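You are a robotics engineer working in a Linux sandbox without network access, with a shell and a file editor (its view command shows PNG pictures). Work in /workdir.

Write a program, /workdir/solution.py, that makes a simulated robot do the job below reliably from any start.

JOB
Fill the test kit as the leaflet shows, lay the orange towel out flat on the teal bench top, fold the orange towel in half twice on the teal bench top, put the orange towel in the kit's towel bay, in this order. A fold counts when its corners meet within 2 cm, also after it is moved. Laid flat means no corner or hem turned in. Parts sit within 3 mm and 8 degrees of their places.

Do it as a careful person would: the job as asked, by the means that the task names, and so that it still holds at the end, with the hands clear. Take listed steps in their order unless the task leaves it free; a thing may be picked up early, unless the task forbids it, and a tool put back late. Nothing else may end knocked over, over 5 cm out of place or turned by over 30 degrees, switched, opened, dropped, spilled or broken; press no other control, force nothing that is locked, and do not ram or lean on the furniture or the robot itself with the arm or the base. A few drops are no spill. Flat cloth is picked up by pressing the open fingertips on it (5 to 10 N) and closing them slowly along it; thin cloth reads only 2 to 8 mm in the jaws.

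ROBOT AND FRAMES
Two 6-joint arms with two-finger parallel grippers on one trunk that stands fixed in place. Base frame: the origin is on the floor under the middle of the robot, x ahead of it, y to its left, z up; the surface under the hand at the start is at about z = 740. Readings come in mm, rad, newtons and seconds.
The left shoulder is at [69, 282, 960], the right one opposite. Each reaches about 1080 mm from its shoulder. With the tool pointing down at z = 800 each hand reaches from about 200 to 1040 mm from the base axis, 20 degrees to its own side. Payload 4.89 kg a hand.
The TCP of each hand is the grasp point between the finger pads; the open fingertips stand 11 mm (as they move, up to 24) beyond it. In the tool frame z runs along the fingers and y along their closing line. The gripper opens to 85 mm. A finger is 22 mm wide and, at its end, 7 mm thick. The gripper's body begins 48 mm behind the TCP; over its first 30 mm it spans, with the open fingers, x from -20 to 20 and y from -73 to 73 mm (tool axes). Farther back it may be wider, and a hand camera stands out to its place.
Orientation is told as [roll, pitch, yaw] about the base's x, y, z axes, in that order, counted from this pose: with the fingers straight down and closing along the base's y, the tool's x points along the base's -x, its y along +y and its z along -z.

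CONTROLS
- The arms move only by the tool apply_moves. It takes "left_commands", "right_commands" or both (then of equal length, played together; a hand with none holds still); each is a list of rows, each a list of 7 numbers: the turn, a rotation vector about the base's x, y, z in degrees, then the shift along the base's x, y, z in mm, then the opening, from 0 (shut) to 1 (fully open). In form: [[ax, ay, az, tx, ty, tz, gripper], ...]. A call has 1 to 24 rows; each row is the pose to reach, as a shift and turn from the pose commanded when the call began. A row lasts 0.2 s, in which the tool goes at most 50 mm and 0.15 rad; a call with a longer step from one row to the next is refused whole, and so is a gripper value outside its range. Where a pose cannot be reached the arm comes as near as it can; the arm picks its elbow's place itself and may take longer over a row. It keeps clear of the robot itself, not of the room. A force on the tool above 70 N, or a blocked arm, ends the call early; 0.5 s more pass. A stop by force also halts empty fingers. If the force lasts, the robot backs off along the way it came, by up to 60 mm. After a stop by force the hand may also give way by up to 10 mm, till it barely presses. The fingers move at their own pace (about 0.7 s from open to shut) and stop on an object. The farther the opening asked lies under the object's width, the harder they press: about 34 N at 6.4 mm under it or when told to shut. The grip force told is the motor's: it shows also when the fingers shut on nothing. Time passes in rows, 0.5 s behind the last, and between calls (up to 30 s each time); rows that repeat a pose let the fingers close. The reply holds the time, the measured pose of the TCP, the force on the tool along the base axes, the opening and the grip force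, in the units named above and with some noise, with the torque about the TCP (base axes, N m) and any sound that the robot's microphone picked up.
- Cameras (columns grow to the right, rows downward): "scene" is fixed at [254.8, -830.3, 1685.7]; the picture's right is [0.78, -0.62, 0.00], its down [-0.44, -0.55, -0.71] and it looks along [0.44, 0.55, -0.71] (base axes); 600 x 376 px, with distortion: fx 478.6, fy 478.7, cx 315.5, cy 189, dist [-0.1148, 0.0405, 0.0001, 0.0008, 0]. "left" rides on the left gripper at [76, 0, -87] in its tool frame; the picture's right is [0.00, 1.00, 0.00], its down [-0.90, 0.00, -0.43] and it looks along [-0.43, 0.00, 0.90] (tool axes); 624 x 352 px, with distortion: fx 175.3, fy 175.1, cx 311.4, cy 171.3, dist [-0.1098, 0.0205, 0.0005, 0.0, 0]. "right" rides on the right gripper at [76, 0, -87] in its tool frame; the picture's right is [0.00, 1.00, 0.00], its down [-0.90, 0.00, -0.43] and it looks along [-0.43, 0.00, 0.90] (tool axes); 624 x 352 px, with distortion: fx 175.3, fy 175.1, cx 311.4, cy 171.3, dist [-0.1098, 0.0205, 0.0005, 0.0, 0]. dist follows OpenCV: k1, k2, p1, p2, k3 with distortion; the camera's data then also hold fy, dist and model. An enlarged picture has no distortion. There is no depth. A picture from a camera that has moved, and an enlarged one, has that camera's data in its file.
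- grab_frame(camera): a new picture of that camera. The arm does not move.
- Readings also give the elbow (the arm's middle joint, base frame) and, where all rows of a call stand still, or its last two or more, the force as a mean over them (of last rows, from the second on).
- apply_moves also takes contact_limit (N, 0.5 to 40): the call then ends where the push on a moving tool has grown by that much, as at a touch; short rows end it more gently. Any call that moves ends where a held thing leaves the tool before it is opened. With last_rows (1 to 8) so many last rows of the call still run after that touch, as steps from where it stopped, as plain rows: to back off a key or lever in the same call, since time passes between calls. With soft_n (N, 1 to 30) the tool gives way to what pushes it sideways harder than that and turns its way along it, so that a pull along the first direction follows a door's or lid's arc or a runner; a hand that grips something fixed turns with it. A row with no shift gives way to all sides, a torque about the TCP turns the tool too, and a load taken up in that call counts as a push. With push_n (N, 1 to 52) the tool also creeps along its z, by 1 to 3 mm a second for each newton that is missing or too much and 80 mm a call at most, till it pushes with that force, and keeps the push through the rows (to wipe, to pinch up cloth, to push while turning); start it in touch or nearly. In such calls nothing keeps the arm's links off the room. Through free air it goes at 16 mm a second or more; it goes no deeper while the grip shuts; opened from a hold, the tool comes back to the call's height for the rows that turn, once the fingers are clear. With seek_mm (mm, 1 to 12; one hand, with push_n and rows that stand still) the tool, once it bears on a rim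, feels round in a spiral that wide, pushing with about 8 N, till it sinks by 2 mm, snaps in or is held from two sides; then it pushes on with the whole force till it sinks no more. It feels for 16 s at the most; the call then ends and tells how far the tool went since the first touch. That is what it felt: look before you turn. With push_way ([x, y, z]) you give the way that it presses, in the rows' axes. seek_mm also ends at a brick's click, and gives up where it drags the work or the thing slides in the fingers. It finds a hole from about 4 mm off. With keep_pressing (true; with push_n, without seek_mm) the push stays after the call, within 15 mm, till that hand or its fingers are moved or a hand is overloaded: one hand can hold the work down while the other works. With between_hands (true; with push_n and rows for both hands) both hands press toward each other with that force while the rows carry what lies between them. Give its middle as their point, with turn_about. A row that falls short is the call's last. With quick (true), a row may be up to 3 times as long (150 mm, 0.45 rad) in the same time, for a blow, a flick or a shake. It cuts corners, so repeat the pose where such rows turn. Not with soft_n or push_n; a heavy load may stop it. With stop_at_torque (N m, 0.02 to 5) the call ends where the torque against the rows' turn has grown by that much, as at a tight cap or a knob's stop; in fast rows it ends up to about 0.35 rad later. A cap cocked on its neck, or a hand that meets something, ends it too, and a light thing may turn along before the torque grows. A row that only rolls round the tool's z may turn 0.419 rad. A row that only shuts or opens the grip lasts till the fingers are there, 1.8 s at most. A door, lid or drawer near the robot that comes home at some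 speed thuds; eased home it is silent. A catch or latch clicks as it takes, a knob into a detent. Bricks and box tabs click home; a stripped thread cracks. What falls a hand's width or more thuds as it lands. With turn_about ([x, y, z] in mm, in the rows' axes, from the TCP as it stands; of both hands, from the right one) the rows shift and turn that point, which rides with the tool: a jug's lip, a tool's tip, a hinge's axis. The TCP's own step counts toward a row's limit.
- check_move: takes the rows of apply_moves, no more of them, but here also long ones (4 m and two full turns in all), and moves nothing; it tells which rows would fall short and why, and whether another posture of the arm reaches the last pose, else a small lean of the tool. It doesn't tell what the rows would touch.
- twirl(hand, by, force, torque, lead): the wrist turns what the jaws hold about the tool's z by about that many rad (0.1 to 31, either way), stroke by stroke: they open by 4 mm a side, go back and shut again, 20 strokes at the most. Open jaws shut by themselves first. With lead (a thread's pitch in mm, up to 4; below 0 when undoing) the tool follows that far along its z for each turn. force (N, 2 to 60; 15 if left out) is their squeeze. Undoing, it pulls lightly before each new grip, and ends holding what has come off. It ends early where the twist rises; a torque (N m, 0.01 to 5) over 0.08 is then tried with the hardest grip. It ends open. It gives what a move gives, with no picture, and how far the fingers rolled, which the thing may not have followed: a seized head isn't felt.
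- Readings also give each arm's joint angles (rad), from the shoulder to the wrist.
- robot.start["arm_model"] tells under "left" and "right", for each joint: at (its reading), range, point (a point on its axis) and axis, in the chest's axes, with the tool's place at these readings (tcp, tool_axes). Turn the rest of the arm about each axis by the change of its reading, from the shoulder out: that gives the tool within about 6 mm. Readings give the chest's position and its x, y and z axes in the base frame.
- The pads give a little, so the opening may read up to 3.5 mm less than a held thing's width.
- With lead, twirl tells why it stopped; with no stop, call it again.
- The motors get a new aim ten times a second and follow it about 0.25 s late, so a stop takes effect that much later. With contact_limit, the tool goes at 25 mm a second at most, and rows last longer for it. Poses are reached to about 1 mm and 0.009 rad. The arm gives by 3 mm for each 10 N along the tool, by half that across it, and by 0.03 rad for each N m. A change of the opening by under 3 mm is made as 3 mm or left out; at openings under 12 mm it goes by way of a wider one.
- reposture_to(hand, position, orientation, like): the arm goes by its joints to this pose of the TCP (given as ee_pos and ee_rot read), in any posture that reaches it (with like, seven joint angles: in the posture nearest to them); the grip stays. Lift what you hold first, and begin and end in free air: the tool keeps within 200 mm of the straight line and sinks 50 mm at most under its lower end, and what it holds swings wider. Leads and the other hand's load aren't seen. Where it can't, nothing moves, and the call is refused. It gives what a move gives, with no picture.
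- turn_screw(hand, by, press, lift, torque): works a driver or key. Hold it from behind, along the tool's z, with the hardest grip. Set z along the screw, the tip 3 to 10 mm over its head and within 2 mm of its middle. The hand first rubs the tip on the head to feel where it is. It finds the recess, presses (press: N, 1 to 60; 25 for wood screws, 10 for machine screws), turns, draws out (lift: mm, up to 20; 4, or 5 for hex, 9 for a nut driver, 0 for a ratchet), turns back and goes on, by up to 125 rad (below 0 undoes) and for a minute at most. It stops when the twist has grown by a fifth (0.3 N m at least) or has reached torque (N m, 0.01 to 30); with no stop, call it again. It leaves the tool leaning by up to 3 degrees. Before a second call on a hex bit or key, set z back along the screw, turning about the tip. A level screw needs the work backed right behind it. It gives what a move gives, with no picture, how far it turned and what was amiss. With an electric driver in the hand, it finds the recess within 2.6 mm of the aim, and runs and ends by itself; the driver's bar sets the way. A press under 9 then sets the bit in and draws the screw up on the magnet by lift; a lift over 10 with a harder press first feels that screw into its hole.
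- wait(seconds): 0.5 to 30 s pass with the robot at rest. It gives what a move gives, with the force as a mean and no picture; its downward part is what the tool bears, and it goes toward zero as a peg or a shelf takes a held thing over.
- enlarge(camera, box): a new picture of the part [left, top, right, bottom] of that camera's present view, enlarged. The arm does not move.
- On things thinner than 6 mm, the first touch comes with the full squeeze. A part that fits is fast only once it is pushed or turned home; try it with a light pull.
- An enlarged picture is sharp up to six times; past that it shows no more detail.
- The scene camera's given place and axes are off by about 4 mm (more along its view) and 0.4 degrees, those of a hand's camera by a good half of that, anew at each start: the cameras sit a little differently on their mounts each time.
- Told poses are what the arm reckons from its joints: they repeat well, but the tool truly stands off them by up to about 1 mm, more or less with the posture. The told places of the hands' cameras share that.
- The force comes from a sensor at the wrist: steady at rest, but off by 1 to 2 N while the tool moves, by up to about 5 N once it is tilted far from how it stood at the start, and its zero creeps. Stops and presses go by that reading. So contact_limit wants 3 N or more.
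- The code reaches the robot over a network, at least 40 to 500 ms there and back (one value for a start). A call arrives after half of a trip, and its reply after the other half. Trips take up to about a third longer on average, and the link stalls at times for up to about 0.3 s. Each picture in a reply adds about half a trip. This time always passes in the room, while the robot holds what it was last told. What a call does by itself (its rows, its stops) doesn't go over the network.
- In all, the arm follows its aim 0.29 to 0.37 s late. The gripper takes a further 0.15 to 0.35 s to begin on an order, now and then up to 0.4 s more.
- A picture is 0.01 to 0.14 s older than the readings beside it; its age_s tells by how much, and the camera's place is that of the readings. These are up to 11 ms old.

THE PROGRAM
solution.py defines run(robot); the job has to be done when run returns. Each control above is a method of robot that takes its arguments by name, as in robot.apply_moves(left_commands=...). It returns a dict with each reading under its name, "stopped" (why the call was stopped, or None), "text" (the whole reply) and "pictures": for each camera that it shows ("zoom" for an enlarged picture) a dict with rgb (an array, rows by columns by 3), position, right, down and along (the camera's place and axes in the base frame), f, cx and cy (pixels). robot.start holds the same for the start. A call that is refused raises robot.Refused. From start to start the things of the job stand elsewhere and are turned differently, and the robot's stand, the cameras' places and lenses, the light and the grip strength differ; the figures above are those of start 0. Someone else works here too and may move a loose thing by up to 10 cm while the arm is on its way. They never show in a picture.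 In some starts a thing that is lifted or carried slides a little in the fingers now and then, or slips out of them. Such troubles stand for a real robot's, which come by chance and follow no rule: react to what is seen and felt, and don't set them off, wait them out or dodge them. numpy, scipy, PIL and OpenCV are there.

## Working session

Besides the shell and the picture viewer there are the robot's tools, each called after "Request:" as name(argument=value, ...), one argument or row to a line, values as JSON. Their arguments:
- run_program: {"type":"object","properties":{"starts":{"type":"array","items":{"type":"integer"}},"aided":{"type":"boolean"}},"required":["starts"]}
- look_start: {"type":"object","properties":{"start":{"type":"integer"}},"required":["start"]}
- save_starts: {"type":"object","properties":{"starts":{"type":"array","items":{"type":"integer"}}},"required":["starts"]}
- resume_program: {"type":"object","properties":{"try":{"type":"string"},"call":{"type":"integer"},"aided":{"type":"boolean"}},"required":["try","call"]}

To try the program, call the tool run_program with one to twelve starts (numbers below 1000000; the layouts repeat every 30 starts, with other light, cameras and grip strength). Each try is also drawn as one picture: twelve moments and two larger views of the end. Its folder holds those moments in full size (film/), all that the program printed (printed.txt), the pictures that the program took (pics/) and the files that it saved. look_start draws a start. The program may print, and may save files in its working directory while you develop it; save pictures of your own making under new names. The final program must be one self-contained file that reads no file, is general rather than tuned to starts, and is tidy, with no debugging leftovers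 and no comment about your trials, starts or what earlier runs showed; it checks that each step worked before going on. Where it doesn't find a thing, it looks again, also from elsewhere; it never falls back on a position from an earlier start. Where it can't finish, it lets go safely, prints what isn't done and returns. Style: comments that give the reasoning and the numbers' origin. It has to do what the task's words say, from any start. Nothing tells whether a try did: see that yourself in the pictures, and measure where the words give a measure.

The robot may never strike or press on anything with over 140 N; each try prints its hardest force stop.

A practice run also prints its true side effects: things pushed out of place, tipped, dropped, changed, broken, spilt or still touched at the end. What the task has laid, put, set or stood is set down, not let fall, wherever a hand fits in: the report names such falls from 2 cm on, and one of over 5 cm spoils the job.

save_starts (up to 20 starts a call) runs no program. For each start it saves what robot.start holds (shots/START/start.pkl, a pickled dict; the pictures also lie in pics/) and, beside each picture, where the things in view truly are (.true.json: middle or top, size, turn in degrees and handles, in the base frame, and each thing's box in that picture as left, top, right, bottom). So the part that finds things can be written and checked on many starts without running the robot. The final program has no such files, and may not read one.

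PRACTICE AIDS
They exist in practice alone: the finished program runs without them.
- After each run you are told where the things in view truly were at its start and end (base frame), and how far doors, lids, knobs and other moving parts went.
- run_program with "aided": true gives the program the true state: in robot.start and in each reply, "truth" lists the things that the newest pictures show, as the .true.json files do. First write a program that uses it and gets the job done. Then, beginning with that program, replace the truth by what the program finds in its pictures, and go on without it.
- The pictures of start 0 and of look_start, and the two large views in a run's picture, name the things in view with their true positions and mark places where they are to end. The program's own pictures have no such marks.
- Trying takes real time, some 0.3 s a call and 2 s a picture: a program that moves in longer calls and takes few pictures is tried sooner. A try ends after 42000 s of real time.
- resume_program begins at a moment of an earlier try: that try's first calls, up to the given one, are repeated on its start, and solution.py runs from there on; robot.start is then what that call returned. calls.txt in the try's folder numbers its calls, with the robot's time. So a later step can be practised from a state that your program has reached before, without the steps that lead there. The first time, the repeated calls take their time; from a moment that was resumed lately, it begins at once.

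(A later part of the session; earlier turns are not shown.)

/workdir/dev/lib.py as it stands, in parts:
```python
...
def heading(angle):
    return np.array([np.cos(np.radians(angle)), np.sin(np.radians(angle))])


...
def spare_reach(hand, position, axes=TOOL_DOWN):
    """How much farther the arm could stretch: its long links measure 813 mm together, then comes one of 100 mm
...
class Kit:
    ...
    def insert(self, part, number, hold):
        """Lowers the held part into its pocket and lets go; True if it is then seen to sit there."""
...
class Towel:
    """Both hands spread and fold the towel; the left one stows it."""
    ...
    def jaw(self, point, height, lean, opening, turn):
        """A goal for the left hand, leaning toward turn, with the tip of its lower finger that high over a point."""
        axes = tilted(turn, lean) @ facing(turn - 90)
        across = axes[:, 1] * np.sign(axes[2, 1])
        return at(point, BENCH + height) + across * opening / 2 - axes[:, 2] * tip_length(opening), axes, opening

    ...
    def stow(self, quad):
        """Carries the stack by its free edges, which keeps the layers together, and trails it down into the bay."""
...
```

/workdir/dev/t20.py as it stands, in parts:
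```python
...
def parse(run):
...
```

Request:
run_program(
  starts=[120,121,122,123,125,126,127,128,129,130,131,135],
  aided=true,
)

```text
start 120: the program ran to its end; ended at 413 s after 225 calls; force stops 0; side effects: none; picture: runs/027_start120/film.png
truly, at the start (base frame, mm): blue test gauge middle [508.0, 44.0, 755.0], turned -125.0 degrees; green test gauge middle [410.0, -153.0, 755.0], turned -144.0 degrees; red test gauge middle [662.0, -26.0, 755.0], turned -79.0 degrees; small test adapter middle [653.0, 70.0, 756.0], turned -102.0 degrees; test coupling middle [500.0, -47.0, 758.0], turned 111.0 degrees; medium test adapter middle [533.0, -139.0, 756.0], turned -115.0 degrees; test coupling middle [682.0, -179.0, 758.0], turned -141.0 degrees; large test adapter middle [685.0, -119.0, 756.0], turned 107.0 degrees; test coupling middle [589.0, -114.0, 758.0], turned 39.0 degrees; orange towel middle [544.0, 254.0, 754.0], its own corners [[600.0, 275.0, 741.0], [654.0, 211.0, 745.0], [461.0, 249.0, 741.0], [454.0, 353.0, 741.0]], 34% lying open; teal bench top top [700.0, -20.0, 740.0], turned -90.0 degrees; kit's towel bay top [622.0, -345.0, 744.0], turned -90.0 degrees; test kit case middle [558.0, -345.0, 754.0], turned -90.0 degrees; test kit leaflet middle [898.0, -186.0, 873.0], turned -90.0 degrees
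truly, at the end (base frame, mm): blue test gauge middle [488.0, -277.0, 767.0], turned -91.0 degrees; green test gauge middle [488.0, -345.0, 767.0], turned -90.0 degrees; red test gauge middle [488.0, -414.0, 767.0], turned -91.0 degrees; small test adapter middle [422.0, -294.0, 768.0], turned -90.0 degrees; test coupling middle [423.0, -261.0, 770.0], turned 110.0 degrees; medium test adapter middle [422.0, -361.0, 768.0], turned -151.0 degrees; test coupling middle [423.0, -327.0, 770.0], turned -139.0 degrees; large test adapter middle [422.0, -427.0, 768.0], turned 91.0 degrees; test coupling middle [423.0, -393.0, 770.0], turned 81.0 degrees; orange towel middle [619.0, -339.0, 749.0], its own corners [[549.0, -268.0, 750.0], [551.0, -270.0, 748.0], [556.0, -269.0, 745.0], [549.0, -277.0, 753.0]], 27% lying open; teal bench top top [700.0, -20.0, 740.0], turned -90.0 degrees; kit's towel bay top [622.0, -345.0, 744.0], turned -90.0 degrees; test kit case middle [558.0, -345.0, 754.0], turned -90.0 degrees; test kit leaflet middle [898.0, -186.0, 873.0], turned -90.0 degrees
Done: the kit is full, and the towel lies folded in its bay.
kit9@164 0.34 0.61 0.81 0.95 W 0.96 F1 0.48[p12] P 0.47[p11] F2 0.25[g10] P 0.25[g20] ST 0.26[g13]

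start 121: the program ran to its end; ended at 504 s after 252 calls; force stops 0; side effects: none; picture: runs/027_start121/film.png
truly, at the start (base frame, mm): blue test gauge middle [652.0, 85.0, 755.0], turned 90.0 degrees; green test gauge middle [481.0, -119.0, 755.0], turned 121.0 degrees; red test gauge middle [544.0, -24.0, 755.0], turned -175.0 degrees; small test adapter middle [346.0, 92.0, 756.0], turned -11.0 degrees; test coupling middle [366.0, -61.0, 758.0], turned 129.0 degrees; medium test adapter middle [457.0, 152.0, 756.0], turned -38.0 degrees; test coupling middle [673.0, -120.0, 758.0], turned 51.0 degrees; large test adapter middle [436.0, -20.0, 756.0], turned -87.0 degrees; test coupling middle [429.0, 61.0, 758.0], turned 89.0 degrees; orange towel middle [522.0, 233.0, 755.0], its own corners [[570.0, 243.0, 741.0], [613.0, 189.0, 746.0], [436.0, 220.0, 741.0], [513.0, 322.0, 744.0]], 30% lying open; teal bench top top [650.0, 30.0, 740.0], turned -90.0 degrees; kit's towel bay top [572.0, -295.0, 744.0], turned -90.0 degrees; test kit leaflet middle [830.0, -135.0, 873.0], turned -88.0 degrees; test kit case middle [508.0, -295.0, 754.0], turned -90.0 degrees
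truly, at the end (base frame, mm): blue test gauge middle [436.0, -232.0, 767.0], turned -91.0 degrees; green test gauge middle [436.0, -300.0, 767.0], turned -87.0 degrees; red test gauge middle [437.0, -368.0, 767.0], turned -91.0 degrees; small test adapter middle [371.0, -248.0, 768.0], turned -30.0 degrees; test coupling middle [371.0, -349.0, 770.0], turned 129.0 degrees; medium test adapter middle [373.0, -316.0, 768.0], turned -35.0 degrees; test coupling middle [372.0, -282.0, 770.0], turned 51.0 degrees; large test adapter middle [371.0, -383.0, 768.0], turned -87.0 degrees; test coupling middle [371.0, -217.0, 770.0], turned 89.0 degrees; orange towel middle [566.0, -298.0, 748.0], its own corners [[501.0, -229.0, 746.0], [502.0, -231.0, 745.0], [497.0, -229.0, 750.0], [494.0, -224.0, 748.0]], 27% lying open; teal bench top top [650.0, 30.0, 740.0], turned -90.0 degrees; kit's towel bay top [572.0, -300.0, 744.0], turned -90.0 degrees; test kit case middle [508.0, -300.0, 754.0], turned -90.0 degrees; test kit leaflet middle [830.0, -135.0, 873.0], turned -88.0 degrees
Done: the kit is full, and the towel lies folded in its bay.
kit9@280 0.31 0.86 0.95 F1 0.50[p7] P 0.49[p9] F2 0.26[g11] P 0.26[g11] ST 0.26[g11]

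start 122: the program ran to its end; ended at 804 s after 328 calls; force stops 0; side effects: none; picture: runs/027_start122/film.png
truly, at the start (base frame, mm): blue test gauge middle [578.0, -77.0, 755.0], turned 122.0 degrees; green test gauge middle [658.0, -162.0, 755.0], turned -70.0 degrees; red test gauge middle [707.0, -72.0, 755.0], turned -17.0 degrees; small test adapter middle [604.0, 123.0, 756.0], turned -89.0 degrees; test coupling middle [493.0, -144.0, 758.0], turned -46.0 degrees; medium test adapter middle [532.0, 9.0, 756.0], turned 16.0 degrees; test coupling middle [629.0, 22.0, 758.0], turned 11.0 degrees; large test adapter middle [432.0, -47.0, 756.0], turned -84.0 degrees; test coupling middle [635.0, 73.0, 758.0], turned 38.0 degrees; orange towel middle [518.0, 266.0, 756.0], its own corners [[581.0, 296.0, 741.0], [634.0, 237.0, 749.0], [456.0, 250.0, 741.0], [427.0, 374.0, 744.0]], 39% lying open; teal bench top top [700.0, -20.0, 740.0], turned -90.0 degrees; kit's towel bay top [622.0, -345.0, 744.0], turned -90.0 degrees; test kit case middle [558.0, -345.0, 754.0], turned -90.0 degrees; test kit leaflet middle [903.0, -209.0, 873.0], turned -87.0 degrees
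truly, at the end (base frame, mm): blue test gauge middle [487.0, -278.0, 767.0], turned -92.0 degrees; green test gauge middle [488.0, -345.0, 767.0], turned -87.0 degrees; red test gauge middle [488.0, -412.0, 767.0], turned -88.0 degrees; small test adapter middle [422.0, -293.0, 768.0], turned -89.0 degrees; test coupling middle [423.0, -393.0, 770.0], turned -12.0 degrees; medium test adapter middle [422.0, -361.0, 768.0], turned 31.0 degrees; test coupling middle [423.0, -327.0, 770.0], turned 14.0 degrees; large test adapter middle [422.0, -427.0, 768.0], turned -92.0 degrees; test coupling middle [423.0, -261.0, 770.0], turned 38.0 degrees; orange towel middle [543.0, 154.0, 742.0], its own corners [[398.0, 5.0, 742.0], [399.0, 300.0, 743.0], [690.0, 297.0, 741.0], [657.0, 49.0, 741.0]], 100% lying open; teal bench top top [700.0, -20.0, 740.0], turned -90.0 degrees; kit's towel bay top [622.0, -345.0, 744.0], turned -90.0 degrees
Not done: the towel does not lie flat. The kit is full. The towel is not stowed.
kit9@228 0.39 0.73 0.74 0.90 0.96 0.91 0.96 0.92 0.96 0.95 0.86 0.96 0.90 0.96

start 123: the program ran to its end; ended at 900 s after 377 calls; force stops 0; side effects: tk towel is still touched; picture: runs/027_start123/film.png
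truly, at the start (base frame, mm): blue test gauge middle [688.0, -179.0, 755.0], turned -108.0 degrees; green test gauge middle [569.0, -178.0, 755.0], turned 5.0 degrees; red test gauge middle [600.0, -274.0, 755.0], turned 57.0 degrees; small test adapter middle [809.0, -110.0, 756.0], turned -131.0 degrees; test coupling middle [797.0, -241.0, 758.0], turned 157.0 degrees; medium test adapter middle [470.0, -296.0, 756.0], turned -24.0 degrees; test coupling middle [473.0, -30.0, 758.0], turned -33.0 degrees; large test adapter middle [795.0, -163.0, 756.0], turned -92.0 degrees; test coupling middle [593.0, -27.0, 758.0], turned 95.0 degrees; orange towel middle [568.0, 126.0, 755.0], its own corners [[624.0, 176.0, 741.0], [682.0, 121.0, 765.0], [490.0, 68.0, 741.0], [459.0, 184.0, 741.0]], 40% lying open; teal bench top top [750.0, -120.0, 740.0], turned -90.0 degrees; kit's towel bay top [672.0, -445.0, 744.0], turned -90.0 degrees; test kit case middle [608.0, -445.0, 754.0], turned -90.0 degrees
truly, at the end (base frame, mm): blue test gauge middle [537.0, -377.0, 767.0], turned -92.0 degrees; green test gauge middle [537.0, -446.0, 767.0], turned -86.0 degrees; red test gauge middle [538.0, -514.0, 767.0], turned -86.0 degrees; small test adapter middle [473.0, -393.0, 768.0], turned -93.0 degrees; test coupling middle [473.0, -493.0, 770.0], turned 154.0 degrees; medium test adapter middle [473.0, -460.0, 768.0], turned -30.0 degrees; test coupling middle [473.0, -427.0, 770.0], turned -33.0 degrees; large test adapter middle [473.0, -527.0, 768.0], turned -90.0 degrees; test coupling middle [473.0, -361.0, 770.0], turned 96.0 degrees; orange towel middle [597.0, -1.0, 743.0], its own corners [[456.0, 147.0, 741.0], [452.0, -145.0, 741.0], [702.0, -150.0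, 741.0], [712.0, 125.0, 741.0]], 90% lying open; teal bench top top [750.0, -120.0, 740.0], turned -90.0 degrees; kit's towel bay top [672.0, -445.0, 744.0], turned -90.0 degrees; test kit leaflet middle [963.0, -246.0, 873.0], turned -85.0 degrees; test kit case middle [608.0, -445.0, 754.0], turned -90.0 degrees
cap
kit9@185 0.38 0.53 0.67 0.93 W 0.95 W 0.95 F1 0.49[p7] P 0.49[p7] F2 0.25[g10] P 0.25[g16] ST 0.24[g52] 0.26[g52] D 0.46 0.42 0.44 0.87 0.90 0.92 0.95 0.95 0.97 0.96 0.96

start 125: the program ran to its end; ended at 445 s after 212 calls; force stops 0; side effects: none; picture: runs/027_start125/film.png
truly, at the start (base frame, mm): blue test gauge middle [538.0, 10.0, 755.0], turned 173.0 degrees; green test gauge middle [493.0, 103.0, 755.0], turned -23.0 degrees; red test gauge middle [685.0, 30.0, 755.0], turned -93.0 degrees; small test adapter middle [793.0, 110.0, 756.0], turned -55.0 degrees; test coupling middle [754.0, -7.0, 758.0], turned -62.0 degrees; medium test adapter middle [649.0, 118.0, 756.0], turned 121.0 degrees; test coupling middle [802.0, 34.0, 758.0], turned 118.0 degrees; large test adapter middle [639.0, -78.0, 756.0], turned -177.0 degrees; test coupling middle [758.0, -87.0, 758.0], turned 155.0 degrees; orange towel middle [639.0, 288.0, 755.0], its own corners [[692.0, 291.0, 741.0], [739.0, 235.0, 742.0], [552.0, 299.0, 741.0], [653.0, 374.0, 741.0]], 31% lying open; teal bench top top [750.0, 30.0, 740.0], turned -90.0 degrees; kit's towel bay top [672.0, -295.0, 744.0], turned -90.0 degrees; test kit case middle [608.0, -295.0, 754.0], turned -90.0 degrees
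truly, at the end (base frame, mm): blue test gauge middle [537.0, -227.0, 767.0], turned -94.0 degrees; green test gauge middle [538.0, -295.0, 767.0], turned -91.0 degrees; red test gauge middle [537.0, -362.0, 767.0], turned -92.0 degrees; small test adapter middle [472.0, -242.0, 768.0], turned -31.0 degrees; test coupling middle [472.0, -277.0, 770.0], turned -60.0 degrees; medium test adapter middle [472.0, -309.0, 768.0], turned 89.0 degrees; test coupling middle [472.0, -211.0, 770.0], turned 118.0 degrees; large test adapter middle [472.0, -376.0, 768.0], turned 151.0 degrees; test coupling middle [473.0, -343.0, 770.0], turned -156.0 degrees; orange towel middle [668.0, -291.0, 748.0], its own corners [[598.0, -219.0, 750.0], [599.0, -219.0, 746.0], [605.0, -215.0, 745.0], [596.0, -229.0, 754.0]], 26% lying open; teal bench top top [750.0, 30.0, 740.0], turned -90.0 degrees; kit's towel bay top [672.0, -295.0, 744.0], turned -90.0 degrees; test kit case middle [608.0, -295.0, 754.0], turned -90.0 degrees; test kit leaflet middle [956.0, -96.0, 873.0], turned -87.0 degrees
Done: the kit is full, and the towel lies folded in its bay.
kit9@200 0.30 0.58 0.96 W 0.96 F1 0.50[p6] P 0.50[p5] F2 0.26[g10] P 0.26[g19] ST 0.26[g19]

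start 126: the program ran to its end; ended at 464 s after 242 calls; force stops 0; side effects: none; picture: runs/027_start126/film.png
truly, at the start (base frame, mm): blue test gauge middle [443.0, 19.0, 755.0], turned -28.0 degrees; green test gauge middle [623.0, -169.0, 755.0], turned 123.0 degrees; red test gauge middle [363.0, -100.0, 755.0], turned -56.0 degrees; small test adapter middle [368.0, 0.0, 756.0], turned -1.0 degrees; test coupling middle [647.0, 52.0, 758.0], turned -92.0 degrees; medium test adapter middle [568.0, 85.0, 756.0], turned 58.0 degrees; test coupling middle [531.0, -78.0, 758.0], turned 7.0 degrees; large test adapter middle [527.0, -170.0, 756.0], turned 35.0 degrees; test coupling middle [588.0, -105.0, 758.0], turned -122.0 degrees; orange towel middle [458.0, 249.0, 759.0], its own corners [[507.0, 277.0, 741.0], [552.0, 219.0, 774.0], [363.0, 202.0, 741.0], [435.0, 330.0, 776.0]], 29% lying open; teal bench top top [650.0, -20.0, 740.0], turned -90.0 degrees; kit's towel bay top [572.0, -345.0, 744.0], turned -90.0 degrees; test kit leaflet middle [847.0, -227.0, 873.0], turned -88.0 degrees; test kit case middle [508.0, -345.0, 754.0], turned -90.0 degrees
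truly, at the end (base frame, mm): blue test gauge middle [437.0, -279.0, 767.0], turned -90.0 degrees; green test gauge middle [438.0, -346.0, 767.0], turned -91.0 degrees; red test gauge middle [438.0, -414.0, 767.0], turned -91.0 degrees; small test adapter middle [372.0, -294.0, 768.0], turned -27.0 degrees; test coupling middle [372.0, -262.0, 770.0], turned -84.0 degrees; medium test adapter middle [373.0, -361.0, 768.0], turned 31.0 degrees; test coupling middle [373.0, -394.0, 770.0], turned 7.0 degrees; large test adapter middle [373.0, -428.0, 768.0], turned 33.0 degrees; test coupling middle [373.0, -327.0, 770.0], turned -127.0 degrees; orange towel middle [567.0, -345.0, 748.0], its own corners [[499.0, -280.0, 754.0], [497.0, -274.0, 754.0], [498.0, -275.0, 749.0], [500.0, -278.0, 745.0]], 27% lying open; teal bench top top [650.0, -20.0, 740.0], turned -90.0 degrees; kit's towel bay top [573.0, -345.0, 744.0], turned -90.0 degrees; test kit case middle [509.0, -346.0, 754.0], turned -90.0 degrees; test kit leaflet middle [847.0, -227.0, 873.0], turned -88.0 degrees
Done: the kit is full, and the towel lies folded in its bay.
kit9@190 0.28 0.45 0.81 0.95 0.95 F1 0.49[p6] P 0.48[p6] F2 0.25[g12] P 0.25[g12] ST 0.27[g10]

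start 127: the program ran to its end; ended at 468 s after 250 calls; force stops 0; side effects: none; picture: runs/027_start127/film.png
truly, at the start (base frame, mm): blue test gauge middle [627.0, 0.0, 755.0], turned 179.0 degrees; green test gauge middle [728.0, 89.0, 755.0], turned 164.0 degrees; red test gauge middle [489.0, 105.0, 755.0], turned 92.0 degrees; small test adapter middle [430.0, 124.0, 756.0], turned 85.0 degrees; test coupling middle [722.0, 29.0, 758.0], turned -23.0 degrees; medium test adapter middle [604.0, 115.0, 756.0], turned 15.0 degrees; test coupling middle [601.0, 68.0, 758.0], turned -26.0 degrees; large test adapter middle [414.0, -106.0, 756.0], turned 156.0 degrees; test coupling middle [518.0, 46.0, 758.0], turned 64.0 degrees; orange towel middle [524.0, 271.0, 756.0], its own corners [[575.0, 297.0, 741.0], [634.0, 261.0, 754.0], [441.0, 216.0, 741.0], [484.0, 356.0, 755.0]], 32% lying open; teal bench top top [700.0, 30.0, 740.0], turned -90.0 degrees; kit's towel bay top [622.0, -295.0, 744.0], turned -90.0 degrees; test kit case middle [558.0, -295.0, 754.0], turned -90.0 degrees; test kit leaflet middle [902.0, -118.0, 873.0], turned -88.0 degrees
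truly, at the end (base frame, mm): blue test gauge middle [486.0, -227.0, 767.0], turned -91.0 degrees; green test gauge middle [486.0, -296.0, 767.0], turned -92.0 degrees; red test gauge middle [486.0, -364.0, 767.0], turned -91.0 degrees; small test adapter middle [421.0, -244.0, 768.0], turned 92.0 degrees; test coupling middle [421.0, -212.0, 770.0], turned -23.0 degrees; medium test adapter middle [421.0, -310.0, 768.0], turned 29.0 degrees; test coupling middle [422.0, -278.0, 770.0], turned -26.0 degrees; large test adapter middle [421.0, -377.0, 768.0], turned 153.0 degrees; test coupling middle [421.0, -344.0, 770.0], turned 65.0 degrees; orange towel middle [618.0, -289.0, 748.0], its own corners [[546.0, -218.0, 749.0], [549.0, -219.0, 747.0], [551.0, -217.0, 745.0], [549.0, -227.0, 751.0]], 27% lying open; teal bench top top [700.0, 30.0, 740.0], turned -90.0 degrees; kit's towel bay top [621.0, -296.0, 744.0], turned -90.0 degrees; test kit case middle [557.0, -296.0, 754.0], turned -90.0 degrees; test kit leaflet middle [902.0, -118.0, 873.0], turned -88.0 degrees
Done: the kit is full, and the towel lies folded in its bay.
kit9@195 0.32 0.67 0.91 0.94 0.95 W 0.96 F1 0.49[p8] P 0.49[p9] F2 0.25[g10] P 0.25[g18] ST 0.25[g12]

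start 128: the program ran to its end; ended at 551 s after 264 calls; force stops 0; side effects: none; picture: runs/027_start128/film.png
truly, at the start (base frame, mm): blue test gauge middle [482.0, 67.0, 755.0], turned 17.0 degrees; green test gauge middle [659.0, -4.0, 755.0], turned -89.0 degrees; red test gauge middle [677.0, -151.0, 755.0], turned 83.0 degrees; small test adapter middle [826.0, -16.0, 756.0], turned 130.0 degrees; test coupling middle [483.0, -79.0, 758.0], turned -13.0 degrees; medium test adapter middle [805.0, -203.0, 756.0], turned -34.0 degrees; test coupling middle [574.0, 47.0, 758.0], turned -122.0 degrees; large test adapter middle [665.0, 105.0, 756.0], turned 4.0 degrees; test coupling middle [756.0, -137.0, 758.0], turned -154.0 degrees; orange towel middle [557.0, 245.0, 753.0], its own corners [[611.0, 255.0, 741.0], [658.0, 204.0, 743.0], [467.0, 221.0, 741.0], [535.0, 322.0, 747.0]], 33% lying open; teal bench top top [750.0, -20.0, 740.0], turned -90.0 degrees; kit's towel bay top [672.0, -345.0, 744.0], turned -90.0 degrees; test kit case middle [608.0, -345.0, 754.0], turned -90.0 degrees; test kit leaflet middle [968.0, -160.0, 873.0], turned -92.0 degrees
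truly, at the end (base frame, mm): blue test gauge middle [536.0, -276.0, 767.0], turned -88.0 degrees; green test gauge middle [536.0, -345.0, 767.0], turned -89.0 degrees; red test gauge middle [537.0, -412.0, 767.0], turned -86.0 degrees; small test adapter middle [472.0, -292.0, 768.0], turned 140.0 degrees; test coupling middle [471.0, -392.0, 770.0], turned -13.0 degrees; medium test adapter middle [471.0, -358.0, 768.0], turned -32.0 degrees; test coupling middle [472.0, -261.0, 770.0], turned -123.0 degrees; large test adapter middle [472.0, -425.0, 768.0], turned 30.0 degrees; test coupling middle [473.0, -326.0, 770.0], turned -153.0 degrees; orange towel middle [666.0, -338.0, 748.0], its own corners [[596.0, -267.0, 746.0], [598.0, -271.0, 745.0], [592.0, -275.0, 751.0], [594.0, -268.0, 747.0]], 27% lying open; teal bench top top [750.0, -20.0, 740.0], turned -90.0 degrees; kit's towel bay top [672.0, -345.0, 744.0], turned -90.0 degrees; test kit case middle [608.0, -345.0, 754.0], turned -90.0 degrees; test kit leaflet middle [968.0, -160.0, 873.0], turned -92.0 degrees
Done: the kit is full, and the towel lies folded in its bay.
kit9@203 0.33 0.62 0.60 0.59 0.84 0.95 W W 0.97 F1 0.49[p8] P 0.49[p13] F2 0.25[g7] P 0.25[g13] ST 0.26[g10]

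start 129: the program ran to its end; ended at 618 s after 311 calls; force stops 0; side effects: none; picture: runs/027_start129/film.png
truly, at the start (base frame, mm): blue test gauge middle [586.0, -121.0, 755.0], turned -35.0 degrees; green test gauge middle [571.0, 12.0, 755.0], turned 15.0 degrees; red test gauge middle [691.0, -105.0, 755.0], turned -44.0 degrees; small test adapter middle [705.0, 8.0, 756.0], turned 56.0 degrees; test coupling middle [660.0, -251.0, 758.0], turned -150.0 degrees; medium test adapter middle [500.0, -74.0, 756.0], turned -52.0 degrees; test coupling middle [784.0, -225.0, 758.0], turned 83.0 degrees; large test adapter middle [497.0, -10.0, 756.0], turned -95.0 degrees; test coupling middle [591.0, -203.0, 758.0], turned -119.0 degrees; orange towel middle [577.0, 217.0, 757.0], its own corners [[630.0, 221.0, 741.0], [674.0, 156.0, 748.0], [469.0, 214.0, 741.0], [553.0, 302.0, 755.0]], 31% lying open; teal bench top top [750.0, -70.0, 740.0], turned -90.0 degrees; kit's towel bay top [672.0, -395.0, 744.0], turned -90.0 degrees; test kit case middle [608.0, -395.0, 754.0], turned -90.0 degrees; test kit leaflet middle [952.0, -152.0, 873.0], turned -86.0 degrees
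truly, at the end (base frame, mm): blue test gauge middle [536.0, -327.0, 767.0], turned -88.0 degrees; green test gauge middle [538.0, -394.0, 767.0], turned -86.0 degrees; red test gauge middle [537.0, -463.0, 767.0], turned -88.0 degrees; small test adapter middle [472.0, -342.0, 768.0], turned 90.0 degrees; test coupling middle [473.0, -442.0, 770.0], turned -95.0 degrees; medium test adapter middle [473.0, -410.0, 768.0], turned -31.0 degrees; test coupling middle [473.0, -310.0, 770.0], turned 83.0 degrees; large test adapter middle [473.0, -477.0, 768.0], turned -89.0 degrees; test coupling middle [472.0, -376.0, 770.0], turned -117.0 degrees; orange towel middle [668.0, -393.0, 748.0], its own corners [[598.0, -325.0, 752.0], [599.0, -320.0, 747.0], [598.0, -323.0, 746.0], [600.0, -327.0, 745.0]], 27% lying open; teal bench top top [750.0, -70.0, 740.0], turned -90.0 degrees; kit's towel bay top [672.0, -395.0, 744.0], turned -90.0 degrees; test kit case middle [608.0, -395.0, 754.0], turned -90.0 degrees; test kit leaflet middle [952.0, -152.0, 873.0], turned -86.0 degrees
Done: the kit is full, and the towel lies folded in its bay.
kit9@276 0.30 0.52 0.79 0.92 W W W 0.94 W 0.93 0.96 W W 0.96 F1 0.49[p9] P 0.49[p18] F2 0.25[g9] P 0.25[g16] ST 0.26[g8]

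start 130: the program ran to its end; ended at 368 s after 213 calls; force stops 0; side effects: none; picture: runs/027_start130/film.png
truly, at the start (base frame, mm): blue test gauge middle [739.0, -122.0, 755.0], turned -118.0 degrees; green test gauge middle [754.0, 15.0, 755.0], turned 158.0 degrees; red test gauge middle [649.0, -86.0, 755.0], turned -151.0 degrees; small test adapter middle [582.0, -103.0, 756.0], turned 155.0 degrees; test coupling middle [479.0, -111.0, 758.0], turned 87.0 degrees; medium test adapter middle [523.0, -85.0, 756.0], turned 139.0 degrees; test coupling middle [476.0, -151.0, 758.0], turned -84.0 degrees; large test adapter middle [570.0, -164.0, 756.0], turned 73.0 degrees; test coupling middle [493.0, -195.0, 758.0], turned 14.0 degrees; orange towel middle [588.0, 197.0, 754.0], its own corners [[641.0, 210.0, 741.0], [693.0, 154.0, 745.0], [493.0, 188.0, 741.0], [575.0, 273.0, 745.0]], 33% lying open; teal bench top top [750.0, -20.0, 740.0], turned -90.0 degrees; kit's towel bay top [672.0, -345.0, 744.0], turned -90.0 degrees; test kit case middle [608.0, -345.0, 754.0], turned -90.0 degrees; test kit leaflet middle [944.0, -231.0, 873.0], turned -83.0 degrees
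truly, at the end (base frame, mm): blue test gauge middle [537.0, -278.0, 767.0], turned -92.0 degrees; green test gauge middle [538.0, -346.0, 767.0], turned -92.0 degrees; red test gauge middle [538.0, -414.0, 767.0], turned -93.0 degrees; small test adapter middle [471.0, -294.0, 768.0], turned 150.0 degrees; test coupling middle [472.0, -262.0, 770.0], turned 87.0 degrees; medium test adapter middle [471.0, -360.0, 768.0], turned 151.0 degrees; test coupling middle [472.0, -328.0, 770.0], turned -84.0 degrees; large test adapter middle [472.0, -428.0, 768.0], turned 89.0 degrees; test coupling middle [473.0, -394.0, 770.0], turned 14.0 degrees; orange towel middle [670.0, -340.0, 748.0], its own corners [[602.0, -269.0, 747.0], [603.0, -268.0, 746.0], [610.0, -262.0, 745.0], [599.0, -276.0, 751.0]], 26% lying open; teal bench top top [750.0, -20.0, 740.0], turned -90.0 degrees; kit's towel bay top [672.0, -345.0, 744.0], turned -90.0 degrees; test kit case middle [608.0, -345.0, 754.0], turned -90.0 degrees; test kit leaflet middle [944.0, -231.0, 873.0], turned -83.0 degrees
Done: the kit is full, and the towel lies folded in its bay.
kit9@160 0.33 0.59 0.96 W 0.96 F1 0.50[p9] P 0.49[p9] F2 0.26[g9] P 0.26[g22] ST 0.26[g19]

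start 131: the program ran to its end; ended at 678 s after 344 calls; force stops 0; side effects: none; picture: runs/027_start131/film.png
truly, at the start (base frame, mm): blue test gauge middle [337.0, -27.0, 755.0], turned -151.0 degrees; green test gauge middle [566.0, -119.0, 755.0], turned -114.0 degrees; red test gauge middle [481.0, 24.0, 755.0], turned 85.0 degrees; small test adapter middle [571.0, -254.0, 756.0], turned -44.0 degrees; test coupling middle [591.0, -52.0, 758.0], turned -157.0 degrees; medium test adapter middle [331.0, -148.0, 756.0], turned 15.0 degrees; test coupling middle [445.0, -95.0, 758.0], turned -14.0 degrees; large test adapter middle [515.0, -247.0, 756.0], turned 86.0 degrees; test coupling middle [495.0, -134.0, 758.0], turned -37.0 degrees; orange towel middle [402.0, 125.0, 758.0], its own corners [[458.0, 141.0, 741.0], [507.0, 86.0, 765.0], [302.0, 96.0, 741.0], [382.0, 212.0, 765.0]], 31% lying open; teal bench top top [600.0, -70.0, 740.0], turned -90.0 degrees; kit's towel bay top [522.0, -395.0, 744.0], turned -90.0 degrees; test kit case middle [458.0, -395.0, 754.0], turned -90.0 degrees; test kit leaflet middle [764.0, -44.0, 873.0], turned -93.0 degrees
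truly, at the end (base frame, mm): blue test gauge middle [386.0, -327.0, 767.0], turned -92.0 degrees; green test gauge middle [386.0, -396.0, 767.0], turned -92.0 degrees; red test gauge middle [386.0, -463.0, 767.0], turned -88.0 degrees; small test adapter middle [322.0, -344.0, 768.0], turned -31.0 degrees; test coupling middle [322.0, -312.0, 770.0], turned -156.0 degrees; medium test adapter middle [322.0, -410.0, 768.0], turned 33.0 degrees; test coupling middle [321.0, -378.0, 770.0], turned -15.0 degrees; large test adapter middle [322.0, -477.0, 768.0], turned 91.0 degrees; test coupling middle [321.0, -443.0, 770.0], turned 9.0 degrees; orange towel middle [517.0, -397.0, 748.0], its own corners [[448.0, -324.0, 747.0], [448.0, -329.0, 751.0], [447.0, -329.0, 753.0], [452.0, -328.0, 745.0]], 26% lying open; teal bench top top [600.0, -70.0, 740.0], turned -90.0 degrees; kit's towel bay top [522.0, -395.0, 744.0], turned -90.0 degrees; test kit case middle [458.0, -395.0, 754.0], turned -90.0 degrees
Done: the kit is full, and the towel lies folded in its bay.
kit9@416 0.30 0.32 0.58 0.94 W W 0.96 F1 0.49[p7] P 0.48[p9] F2 0.25[g8] P 0.25[g16] ST 0.26[g9]

start 135: the program ran to its end; ended at 470 s after 212 calls; force stops 0; side effects: none; picture: runs/027_start135/film.png
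truly, at the start (base frame, mm): blue test gauge middle [536.0, -30.0, 755.0], turned 47.0 degrees; green test gauge middle [625.0, -132.0, 755.0], turned 149.0 degrees; red test gauge middle [540.0, -194.0, 755.0], turned -18.0 degrees; small test adapter middle [592.0, -256.0, 756.0], turned -91.0 degrees; test coupling middle [699.0, -297.0, 758.0], turned -70.0 degrees; medium test adapter middle [547.0, -272.0, 756.0], turned 77.0 degrees; test coupling middle [698.0, -179.0, 758.0], turned 156.0 degrees; large test adapter middle [766.0, -149.0, 756.0], turned 170.0 degrees; test coupling middle [705.0, -128.0, 758.0], turned 130.0 degrees; orange towel middle [584.0, 161.0, 754.0], its own corners [[639.0, 150.0, 741.0], [686.0, 97.0, 744.0], [500.0, 177.0, 741.0], [582.0, 249.0, 767.0]], 33% lying open; teal bench top top [750.0, -120.0, 740.0], turned -90.0 degrees; kit's towel bay top [672.0, -445.0, 744.0], turned -90.0 degrees; test kit case middle [608.0, -445.0, 754.0], turned -90.0 degrees; test kit leaflet middle [968.0, -192.0, 873.0], turned -88.0 degrees
truly, at the end (base frame, mm): blue test gauge middle [537.0, -377.0, 767.0], turned -91.0 degrees; green test gauge middle [537.0, -445.0, 767.0], turned -93.0 degrees; red test gauge middle [537.0, -514.0, 767.0], turned -90.0 degrees; small test adapter middle [474.0, -393.0, 768.0], turned -91.0 degrees; test coupling middle [473.0, -492.0, 770.0], turned -19.0 degrees; medium test adapter middle [472.0, -460.0, 768.0], turned 89.0 degrees; test coupling middle [472.0, -427.0, 770.0], turned 158.0 degrees; large test adapter middle [472.0, -528.0, 768.0], turned -153.0 degrees; test coupling middle [473.0, -360.0, 770.0], turned 130.0 degrees; orange towel middle [669.0, -435.0, 752.0], its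 own corners [[599.0, -371.0, 754.0], [599.0, -376.0, 745.0], [634.0, -351.0, 745.0], [599.0, -380.0, 757.0]], 25% lying open; teal bench top top [750.0, -120.0, 740.0], turned -90.0 degrees; kit's towel bay top [672.0, -445.0, 744.0], turned -90.0 degrees; test kit case middle [608.0, -445.0, 754.0], turned -90.0 degrees
Done: the kit is full, and the towel lies folded in its bay.
kit9@215 0.31 0.63 0.94 W 0.95 F1 0.49[p6] P 0.48[p10] F2 0.25[g10] P 0.25[g17] ST 0.24[g47]
```

```bash
cd /workdir
grep -n "^take_edge (" -A16 runs/027_start135/log.txt | tail -17 | sed 's/F\[[^]]*\]//g' | cut -c1-260; grep -n "^take_edge (" -A16 runs/027_start130/log.txt | tail -17 | sed 's/F\[[^]]*\]//g' | cut -c1-260; python3 dev/t20.py 027 second_fold stow
```

```text
325:take_edge ('Q', [150.0, 144.0, 147.0, 149.0], [2.6, 3.0, 2.3, 3.8], 3.6) -15.0 3.1 
326-  #200 t433.8 r2655 n9 L[534.9, 500.9, 846.6]  w84.8 R[449.6, -329.9, 1050.6]  w85.2   [[477, 512, 735], [474, 508, 735], [478, 507, 726], [479, 505, 743]]
327-  #201 t435.6 r2660 n3 L[534.7, 500.9, 761.8]  w84.8   [[477, 512, 735], [474, 508, 735], [478, 507, 726], [479, 505, 743]]
328-  #202 t438.7 r2676 n4 contact_limit=8 L[532.2, 459.1, 744.8]  w84.8   [[477, 512, 736], [474, 508, 737], [478, 506, 726], [479, 505, 746]]
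329-  #203 t441.2 r2704 n7 L[534.0, 483.3, 780.1]  w50.8   [[478, 507, 760], [477, 505, 754], [480, 507, 754], [480, 499, 760]]
330-  #204 t443.0 r2726 n4 L[534.6, 502.9, 766.0]  w4.8   [[477, 508, 764], [478, 510, 752], [481, 511, 752], [479, 500, 763]]
331-  #205 t444.2 r2746 n1 L[534.6, 502.9, 766.0]  w4.8   [[477, 508, 764], [478, 510, 752], [481, 511, 752], [479, 501, 763]]
332-take_edge -> [[533.6, 486.3], 86.82]
333-pick_up -> [('Q', [150.0, 144.0, 147.0, 149.0], [2.6, 3.0, 2.3, 3.8], 3.6), [533.6, 486.3], 86.82]
334-  #206 t449.5 r2824 n21 L[528.8, 392.9, 941.6]  w4.0 R[449.6, -776.2, 1050.4]  w85.2   [[472, 393, 946], [470, 397, 932], [479, 405, 925], [474, 382, 945]]
335-  #207 t455.4 r2901 n24 L[656.2, -427.4, 939.2]  w4.4   [[600, -431, 944], [598, -429, 931], [606, -420, 923], [603, -442, 945]]
336-  #208 t459.3 r2956 n14 L[656.5, -380.6, 779.5]  w4.0   [[599, -386, 782], [598, -382, 767], [636, -354, 751], [603, -390, 780]]
337-  #209 t460.9 r2980 n3 L[656.4, -395.6, 788.1]  w36.4   [[600, -375, 771], [599, -380, 766], [636, -355, 752], [601, -382, 769]]
338-  #210 t464.0 r3002 n10 L[656.6, -343.0, 868.3]  w36.4   [[599, -371, 754], [599, -376, 745], [634, -351, 745], [599, -380, 757]]
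339-stow -> True
340-is_stowed 
341-observe 753.0 
326:take_edge ('Q', [152.0, 153.0, 150.0, 153.0], [3.3, 3.7, 2.1, 3.4], 2.4) -15.0 3.1 
327-  #201 t336.3 r1985 n9 L[538.6, 601.2, 846.4]  w85.1 R[449.7, -329.8, 1049.6]  w85.1   [[481, 609, 741], [479, 604, 741], [484, 603, 726], [479, 603, 747]]
328-  #202 t337.5 r1988 n3 L[539.2, 601.4, 761.4]  w85.1   [[481, 609, 741], [479, 604, 741], [484, 603, 726], [479, 603, 747]]
329-  #203 t340.2 r1998 n4 contact_limit=8 L[537.0, 559.4, 744.1]  w85.1   [[481, 609, 741], [479, 604, 741], [484, 603, 726], [479, 603, 747]]
330-  #204 t342.2 r2018 n7 L[538.0, 583.4, 779.5]  w50.4   [[481, 606, 756], [481, 601, 751], [486, 606, 751], [479, 599, 757]]
331-  #205 t343.7 r2037 n4 L[538.7, 603.7, 766.2]  w4.8   [[481, 609, 758], [483, 608, 748], [488, 611, 750], [480, 603, 758]]
332-  #206 t344.6 r2048 n1 L[538.7, 603.7, 766.1]  w4.8   [[481, 609, 758], [483, 608, 748], [488, 611, 750], [480, 603, 758]]
333-take_edge -> [[537.9, 586.7], 87.31]
334-pick_up -> [('Q', [152.0, 153.0, 150.0, 153.0], [3.3, 3.7, 2.1, 3.4], 2.4), [537.9, 586.7], 87.31]
335-  #207 t348.8 r2114 n18 L[533.7, 494.3, 940.9]  w4.0 R[449.6, -675.7, 1049.9]  w85.1   [[480, 506, 925], [480, 502, 922], [497, 513, 920], [475, 484, 943]]
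336-  #208 t355.1 r2197 n24 L[659.5, -329.1, 941.5]  w4.0   [[606, -319, 925], [606, -323, 921], [623, -312, 920], [602, -342, 943]]
337-  #209 t359.0 r2254 n16 L[660.0, -280.1, 781.0]  w4.0   [[603, -275, 771], [610, -270, 755], [615, -265, 760], [602, -281, 773]]
338-  #210 t361.1 r2286 n3 L[658.5, -296.6, 788.1]  w36.0   [[603, -275, 769], [607, -271, 760], [613, -267, 764], [601, -282, 769]]
339-  #211 t363.8 r2305 n10 L[658.9, -243.3, 868.3]  w36.0   [[602, -269, 747], [603, -268, 746], [610, -262, 745], [599, -276, 751]]
340-stow -> True
341-is_stowed 
342-observe 753.0 
second_fold
 120 p43 0.246 [148, 150, 148, 145] b5 r2 g10 [[5, 3, 2], [6, -2, 4], [5, 6, 7]]
 121 p53 0.260 [156, 154, 151, 149] b9 r6 g11 [[2, -1, 2], [8, -8, 2], [4, -3, 5]]
 123 p44 0.252 [150, 147, 148, 152] b4 r2 g10 [[4, -2, 3], [5, -3, 5], [5, 3, 8]]
 125 p42 0.259 [154, 151, 150, 151] b3 r1 g10 [[3, 4, 1], [1, -3, 5], [1, 5, 9]]
 126 p46 0.253 [150, 151, 146, 152] b4 r2 g12 [[3, -1, 5], [3, -5, 10], [-1, -2, 10]]
 127 p47 0.253 [150, 152, 150, 148] b3 r2 g10 [[4, 4, 2], [5, -4, 4], [0, 4, 7]]
 128 p48 0.254 [150, 150, 151, 150] b4 r2 g7 [[4, -3, 1], [3, -4, 3], [5, -1, 5]]
 129 p58 0.254 [154, 147, 151, 149] b4 r2 g9 [[4, -4, 1], [0, -9, 2], [0, -5, 6]]
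 130 p42 0.256 [151, 151, 150, 153] b4 r1 g9 [[5, 7, 1], [4, 0, 2], [4, 6, 6]]
 131 p68 0.250 [150, 147, 151, 150] b6 r2 g8 [[5, -3, 2], [3, 0, 6], [4, -1, 7]]
 135 p42 0.246 [147, 147, 147, 150] b4 r2 g10 [[5, 3, 1], [2, -2, 3], [-2, 6, 7]]
stow
 120 p46 0.259 [150, 154, 152, 151] b6 r2 g13 
 121 p56 0.263 [152, 150, 157, 153] b6 r3 g11 
 123 p47 0.242 [147, 151, 155, 134] b5 r5 g52 
 125 p45 0.257 [154, 148, 153, 150] b6 r1 g19 
 126 p49 0.266 [155, 155, 157, 149] b7 r1 g10 
 127 p50 0.254 [149, 153, 150, 149] b4 r2 g12 
 128 p51 0.257 [151, 152, 151, 151] b4 r2 g10 
 129 p61 0.260 [153, 150, 156, 149] b4 r2 g8 
 130 p45 0.261 [157, 148, 154, 152] b10 r2 g19 
 131 p71 0.261 [149, 153, 155, 153] b6 r3 g9 
 135 p45 0.243 [147, 145, 152, 146] b10 r9 g47 
```

```bash
cd /workdir && cat > dev/t22.py <<'EOF'
import sys; sys.path.insert(0,'/workdir/dev')
from lib import *
for bay in ((672,-445),(672,-395),(622,-445),(672,-345)):
    b=np.array(bay)+(-15.,0); print(bay)
    for s,z,lean in ((0,181,45),(-45,165,45),(-48,120,45),(0,82,45),(36,42,42),(52,16,35)):
        for extra in range(0,75,3):
            g=Towel.jaw(None,b+(s+max(extra-15,0))*heading(90),4+z,lean+min(extra,15),0,90)
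            if spare_reach('left',*g[:2])>8: break
        print('  ',(s,z,lean),'->',s+max(extra-15,0),lean+min(extra,15),[round(spare_reach('left',*Towel.jaw(None,b+s*heading(90),4+z,l,0,90)[:2])) for l in (45,60,70,80)])
EOF
python3 dev/t22.py; for s in 123 129; do grep -n "^take_edge (" -A14 runs/027_start$s/log.txt | head -30 | tail -7 | sed 's/F\[[^]]*\]//g' | cut -c1-260; done
```

```text
(672, -445)
   (0, 181, 45) -> 0 51 [-1, 20, 18, -1]
   (-45, 165, 45) -> -15 60 [-35, -15, -18, -37]
   (-48, 120, 45) -> -12 60 [-34, -18, -24, -45]
   (0, 82, 45) -> 0 48 [5, 17, 8, -17]
   (36, 42, 42) -> 36 42 [32, 40, 28, -1]
   (52, 16, 35) -> 52 35 [42, 48, 34, 3]
(672, -395)
   (0, 181, 45) -> 0 45 [37, 59, 56, 36]
   (-45, 165, 45) -> -45 48 [4, 24, 21, 1]
   (-48, 120, 45) -> -48 48 [5, 21, 15, -8]
   (0, 82, 45) -> 0 45 [43, 56, 46, 19]
   (36, 42, 42) -> 36 42 [69, 78, 65, 35]
   (52, 16, 35) -> 52 35 [79, 85, 70, 38]
(622, -445)
   (0, 181, 45) -> 0 45 [30, 52, 50, 33]
   (-45, 165, 45) -> -45 54 [-5, 16, 13, -5]
   (-48, 120, 45) -> -48 54 [-4, 13, 7, -14]
   (0, 82, 45) -> 0 45 [36, 49, 40, 16]
   (36, 42, 42) -> 36 42 [64, 73, 60, 32]
   (52, 16, 35) -> 52 35 [75, 81, 67, 36]
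(672, -345)
   (0, 181, 45) -> 0 45 [73, 96, 93, 72]
   (-45, 165, 45) -> -45 45 [42, 63, 59, 38]
   (-48, 120, 45) -> -48 45 [44, 60, 53, 29]
   (0, 82, 45) -> 0 45 [81, 93, 83, 55]
   (36, 42, 42) -> 36 42 [106, 114, 101, 69]
   (52, 16, 35) -> 52 35 [116, 121, 106, 71]
365-take_edge -> [[532.5, 487.2], 81.15]
366-pick_up -> [('Q', [149.0, 153.0, 148.0, 148.0], [2.4, 2.3, 2.1, 3.5], 2.6), [532.5, 487.2], 81.15]
367-  #230 t454.4 r3097 n21 L[517.6, 395.1, 941.6]  w4.4 R[450.2, -774.8, 1050.0]  w85.1   [[490, 415, 910], [460, 385, 944], [470, 413, 921], [478, 415, 917]]
368-  #231 t460.0 r3183 n24 L[656.8, -427.0, 940.3]  w4.4   [[624, -415, 908], [602, -446, 944], [604, -422, 922], [611, -418, 916]]
369-  #232 t463.6 r3241 n14 L[657.1, -379.4, 779.8]  w4.4   [[660, -362, 750], [601, -383, 770], [600, -378, 770], [603, -378, 765]]
370-  #233 t465.0 r3266 n3 L[656.8, -395.5, 788.3]  w36.1   [[658, -362, 749], [603, -380, 770], [604, -375, 771], [605, -378, 767]]
371-  #234 t467.8 r3292 n10 L[656.2, -342.3, 868.2]  w36.1   [[653, -356, 745], [605, -371, 757], [605, -366, 756], [606, -369, 750]]
483-take_edge -> [[518.6, 536.0], 89.56]
484-pick_up -> [('Q', [154.0, 147.0, 150.0, 150.0], [3.9, 2.4, 4.8, 2.4], 2.4), [518.6, 536.0], 89.56]
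485-  #305 t598.9 r3480 n20 L[517.3, 443.5, 940.6]  w3.9 R[449.8, -723.6, 1049.5]  w85.0   [[461, 433, 941], [461, 443, 928], [473, 455, 910], [474, 451, 909]]
486-  #306 t604.5 r3552 n24 L[655.4, -377.0, 940.6]  w3.9   [[599, -387, 941], [599, -378, 929], [612, -365, 911], [612, -369, 909]]
487-  #307 t608.6 r3613 n16 L[655.5, -327.5, 779.5]  w4.3   [[600, -337, 778], [601, -325, 764], [599, -325, 762], [603, -328, 753]]
488-  #308 t610.1 r3631 n3 L[656.0, -343.2, 787.2]  w36.3   [[600, -331, 770], [603, -324, 766], [600, -327, 764], [603, -329, 754]]
489-  #309 t612.9 r3650 n10 L[655.4, -290.4, 867.4]  w36.3   [[598, -325, 752], [599, -320, 747], [598, -323, 746], [600, -327, 745]]
```

```bash
cd /workdir && cat > dev/t23.py <<'EOF'
"""RUN: corner offsets by layer (B, L2, L3, T); v toward the corner side, u toward the free edge"""
import sys; sys.path.insert(0,'/workdir/dev')
from t20 import *
A=[]
for r in sorted(glob.glob('/workdir/runs/'+sys.argv[1]+'_start*')):
    ev=[e for e in parse(r) if e[0]!='flat']
    for a,b,c in zip(ev,ev[1:],ev[2:]):
        if (a[0],b[0],c[0])!=('first_fold','second_fold','stow'): continue
        C=a[6]; o=np.argsort(C[:,1]); near,far=o[:2],o[2:]
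        B,L2=near[np.argsort(C[near,2])]
        T=[k for k in far if (k-B)%2==1][0]; L3=[k for k in far if k!=T][0]
        order=[B,L2,L3,T]
        f1=[C[L2]-C[B],C[L3]-C[T]]
        s=(b[6][order]-b[6][B])*(1,-1,1); e=(c[6][order]-c[6][B])*(-1,1,1)
        print(r[-3:],'F1',np.array(f1)[:,:2].astype(int).tolist(),'F2',s[1:].astype(int).tolist(),'end',e[1:].astype(int).tolist())
        if np.abs(e).max()<25: A.append((s[1:],e[1:]))
A=np.array(A); print(A.mean(0).round(1).tolist(),A.std(0).round(1).tolist())
EOF
python3 dev/t23.py 027; python3 dev/t23.py 025
```

```text
120 F1 [[6, 6], [4, 0]] F2 [[5, -3, 2], [6, 2, 4], [5, -6, 7]] end [[5, -1, 3], [7, 1, 5], [7, -8, 8]]
121 F1 [[3, -1], [7, 1]] F2 [[2, 1, 2], [8, 8, 2], [4, 3, 5]] end [[1, 2, 1], [8, 7, 3], [5, 2, 5]]
123 F1 [[4, -2], [3, 0]] F2 [[4, 2, 3], [5, 3, 5], [5, -3, 8]] end [[47, -13, 5], [48, -10, 11], [48, -15, 12]]
125 F1 [[4, 4], [3, 2]] F2 [[3, -4, 1], [1, 3, 5], [1, -5, 9]] end [[6, -4, 1], [7, -4, 5], [9, -14, 9]]
126 F1 [[4, -1], [5, 0]] F2 [[3, 1, 5], [3, 5, 10], [-1, 2, 10]] end [[2, 3, 4], [3, 4, 9], [1, -2, 9]]
127 F1 [[6, 5], [6, 2]] F2 [[4, -4, 2], [5, 4, 4], [0, -4, 7]] end [[2, -2, 2], [5, -1, 4], [2, -10, 6]]
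128 F1 [[3, -3], [-2, -1]] F2 [[4, 3, 1], [3, 4, 3], [5, 1, 5]] end [[2, 4, 1], [4, 3, 2], [6, -4, 6]]
129 F1 [[4, -4], [3, -5]] F2 [[4, 4, 1], [0, 9, 2], [0, 5, 6]] end [[2, 4, 1], [1, 7, 2], [2, 2, 7]]
130 F1 [[6, 6], [2, 0]] F2 [[5, -7, 1], [4, 0, 2], [4, -6, 6]] end [[7, -6, 1], [8, -7, 2], [11, -14, 6]]
131 F1 [[5, -4], [0, -7]] F2 [[5, 3, 2], [3, 0, 6], [4, 1, 7]] end [[4, 4, 2], [4, -1, 6], [5, -1, 8]]
135 F1 [[4, 4], [5, 0]] F2 [[5, -3, 1], [2, 2, 3], [-2, -6, 7]] end [[35, -25, 0], [35, -20, 9], [35, -29, 12]]
[[[3.9, -0.7, 1.9], [3.7, 3.9, 4.2], [2.4, -1.0, 6.9]], [[3.4, 0.4, 1.8], [5.2, 1.0, 4.2], [5.3, -5.4, 7.1]]] [[[1.0, 3.7, 1.2], [2.3, 3.0, 2.4], [2.3, 4.0, 1.6]], [[2.0, 3.6, 1.0], [2.3, 4.5, 2.2], [3.2, 5.9, 1.4]]]
101 F1 [[6, 9], [6, 5]] F2 [[2, -4, 1], [6, 5, 3], [1, -3, 7]] end [[3, -2, 1], [8, 1, 2], [3, -6, 7]]
t72 F1 [[5, 7], [4, 2]] F2 [[3, -7, 1], [1, 3, 2], [0, -4, 9]] end [[2, -5, 1], [3, 0, 2], [3, -7, 9]]
t74 F1 [[6, -1], [6, -3]] F2 [[4, 3, 2], [0, 9, 1], [-5, 9, 4]] end [[3, 3, 1], [-1, -82, 10], [-4, -88, 11]]
t75 F1 [[-1, 7], [5, 1]] F2 [[3, 0, 4], [4, 6, 6], [1, 0, 7]] end [[28, -24, -11], [33, -13, -10], [35, -25, -7]]
t76 F1 [[6, 5], [5, 4]] F2 [[3, -1, 2], [3, 3, 4], [1, -5, 7]] end [[4, 0, 2], [6, 0, 3], [3, -8, 6]]
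t77 F1 [[3, -4], [6, -5]] F2 [[3, 3, 2], [2, 14, 2], [-1, 14, 4]] end [[3, 2, 2], [5, -65, 11], [3, -67, 12]]
t78 F1 [[5, -3], [7, -1]] F2 [[4, 3, 1], [8, 1, 2], [5, -8, 6]] end [[2, 2, 2], [8, -3, 2], [6, -10, 6]]
t80 F1 [[3, -1], [5, -1]] F2 [[3, 0, 2], [4, 4, 3], [1, -2, 5]] end [[0, 3, 2], [3, 4, 3], [2, -3, 5]]
t83 F1 [[7, -2], [7, 0]] F2 [[7, 2, 2], [6, 12, 4], [1, 8, 5]] end [[5, 3, 3], [1, -80, 8], [-2, -87, 8]]
[[[3.0, -1.8, 1.4], [4.4, 3.2, 2.8], [1.6, -4.4, 6.8]], [[2.2, -0.4, 1.6], [5.6, 0.4, 2.4], [3.4, -6.8, 6.6]]] [[[0.6, 3.4, 0.5], [2.4, 1.3, 0.7], [1.7, 2.1, 1.3]], [[1.3, 2.9, 0.5], [2.2, 2.2, 0.5], [1.4, 2.3, 1.4]]]
```

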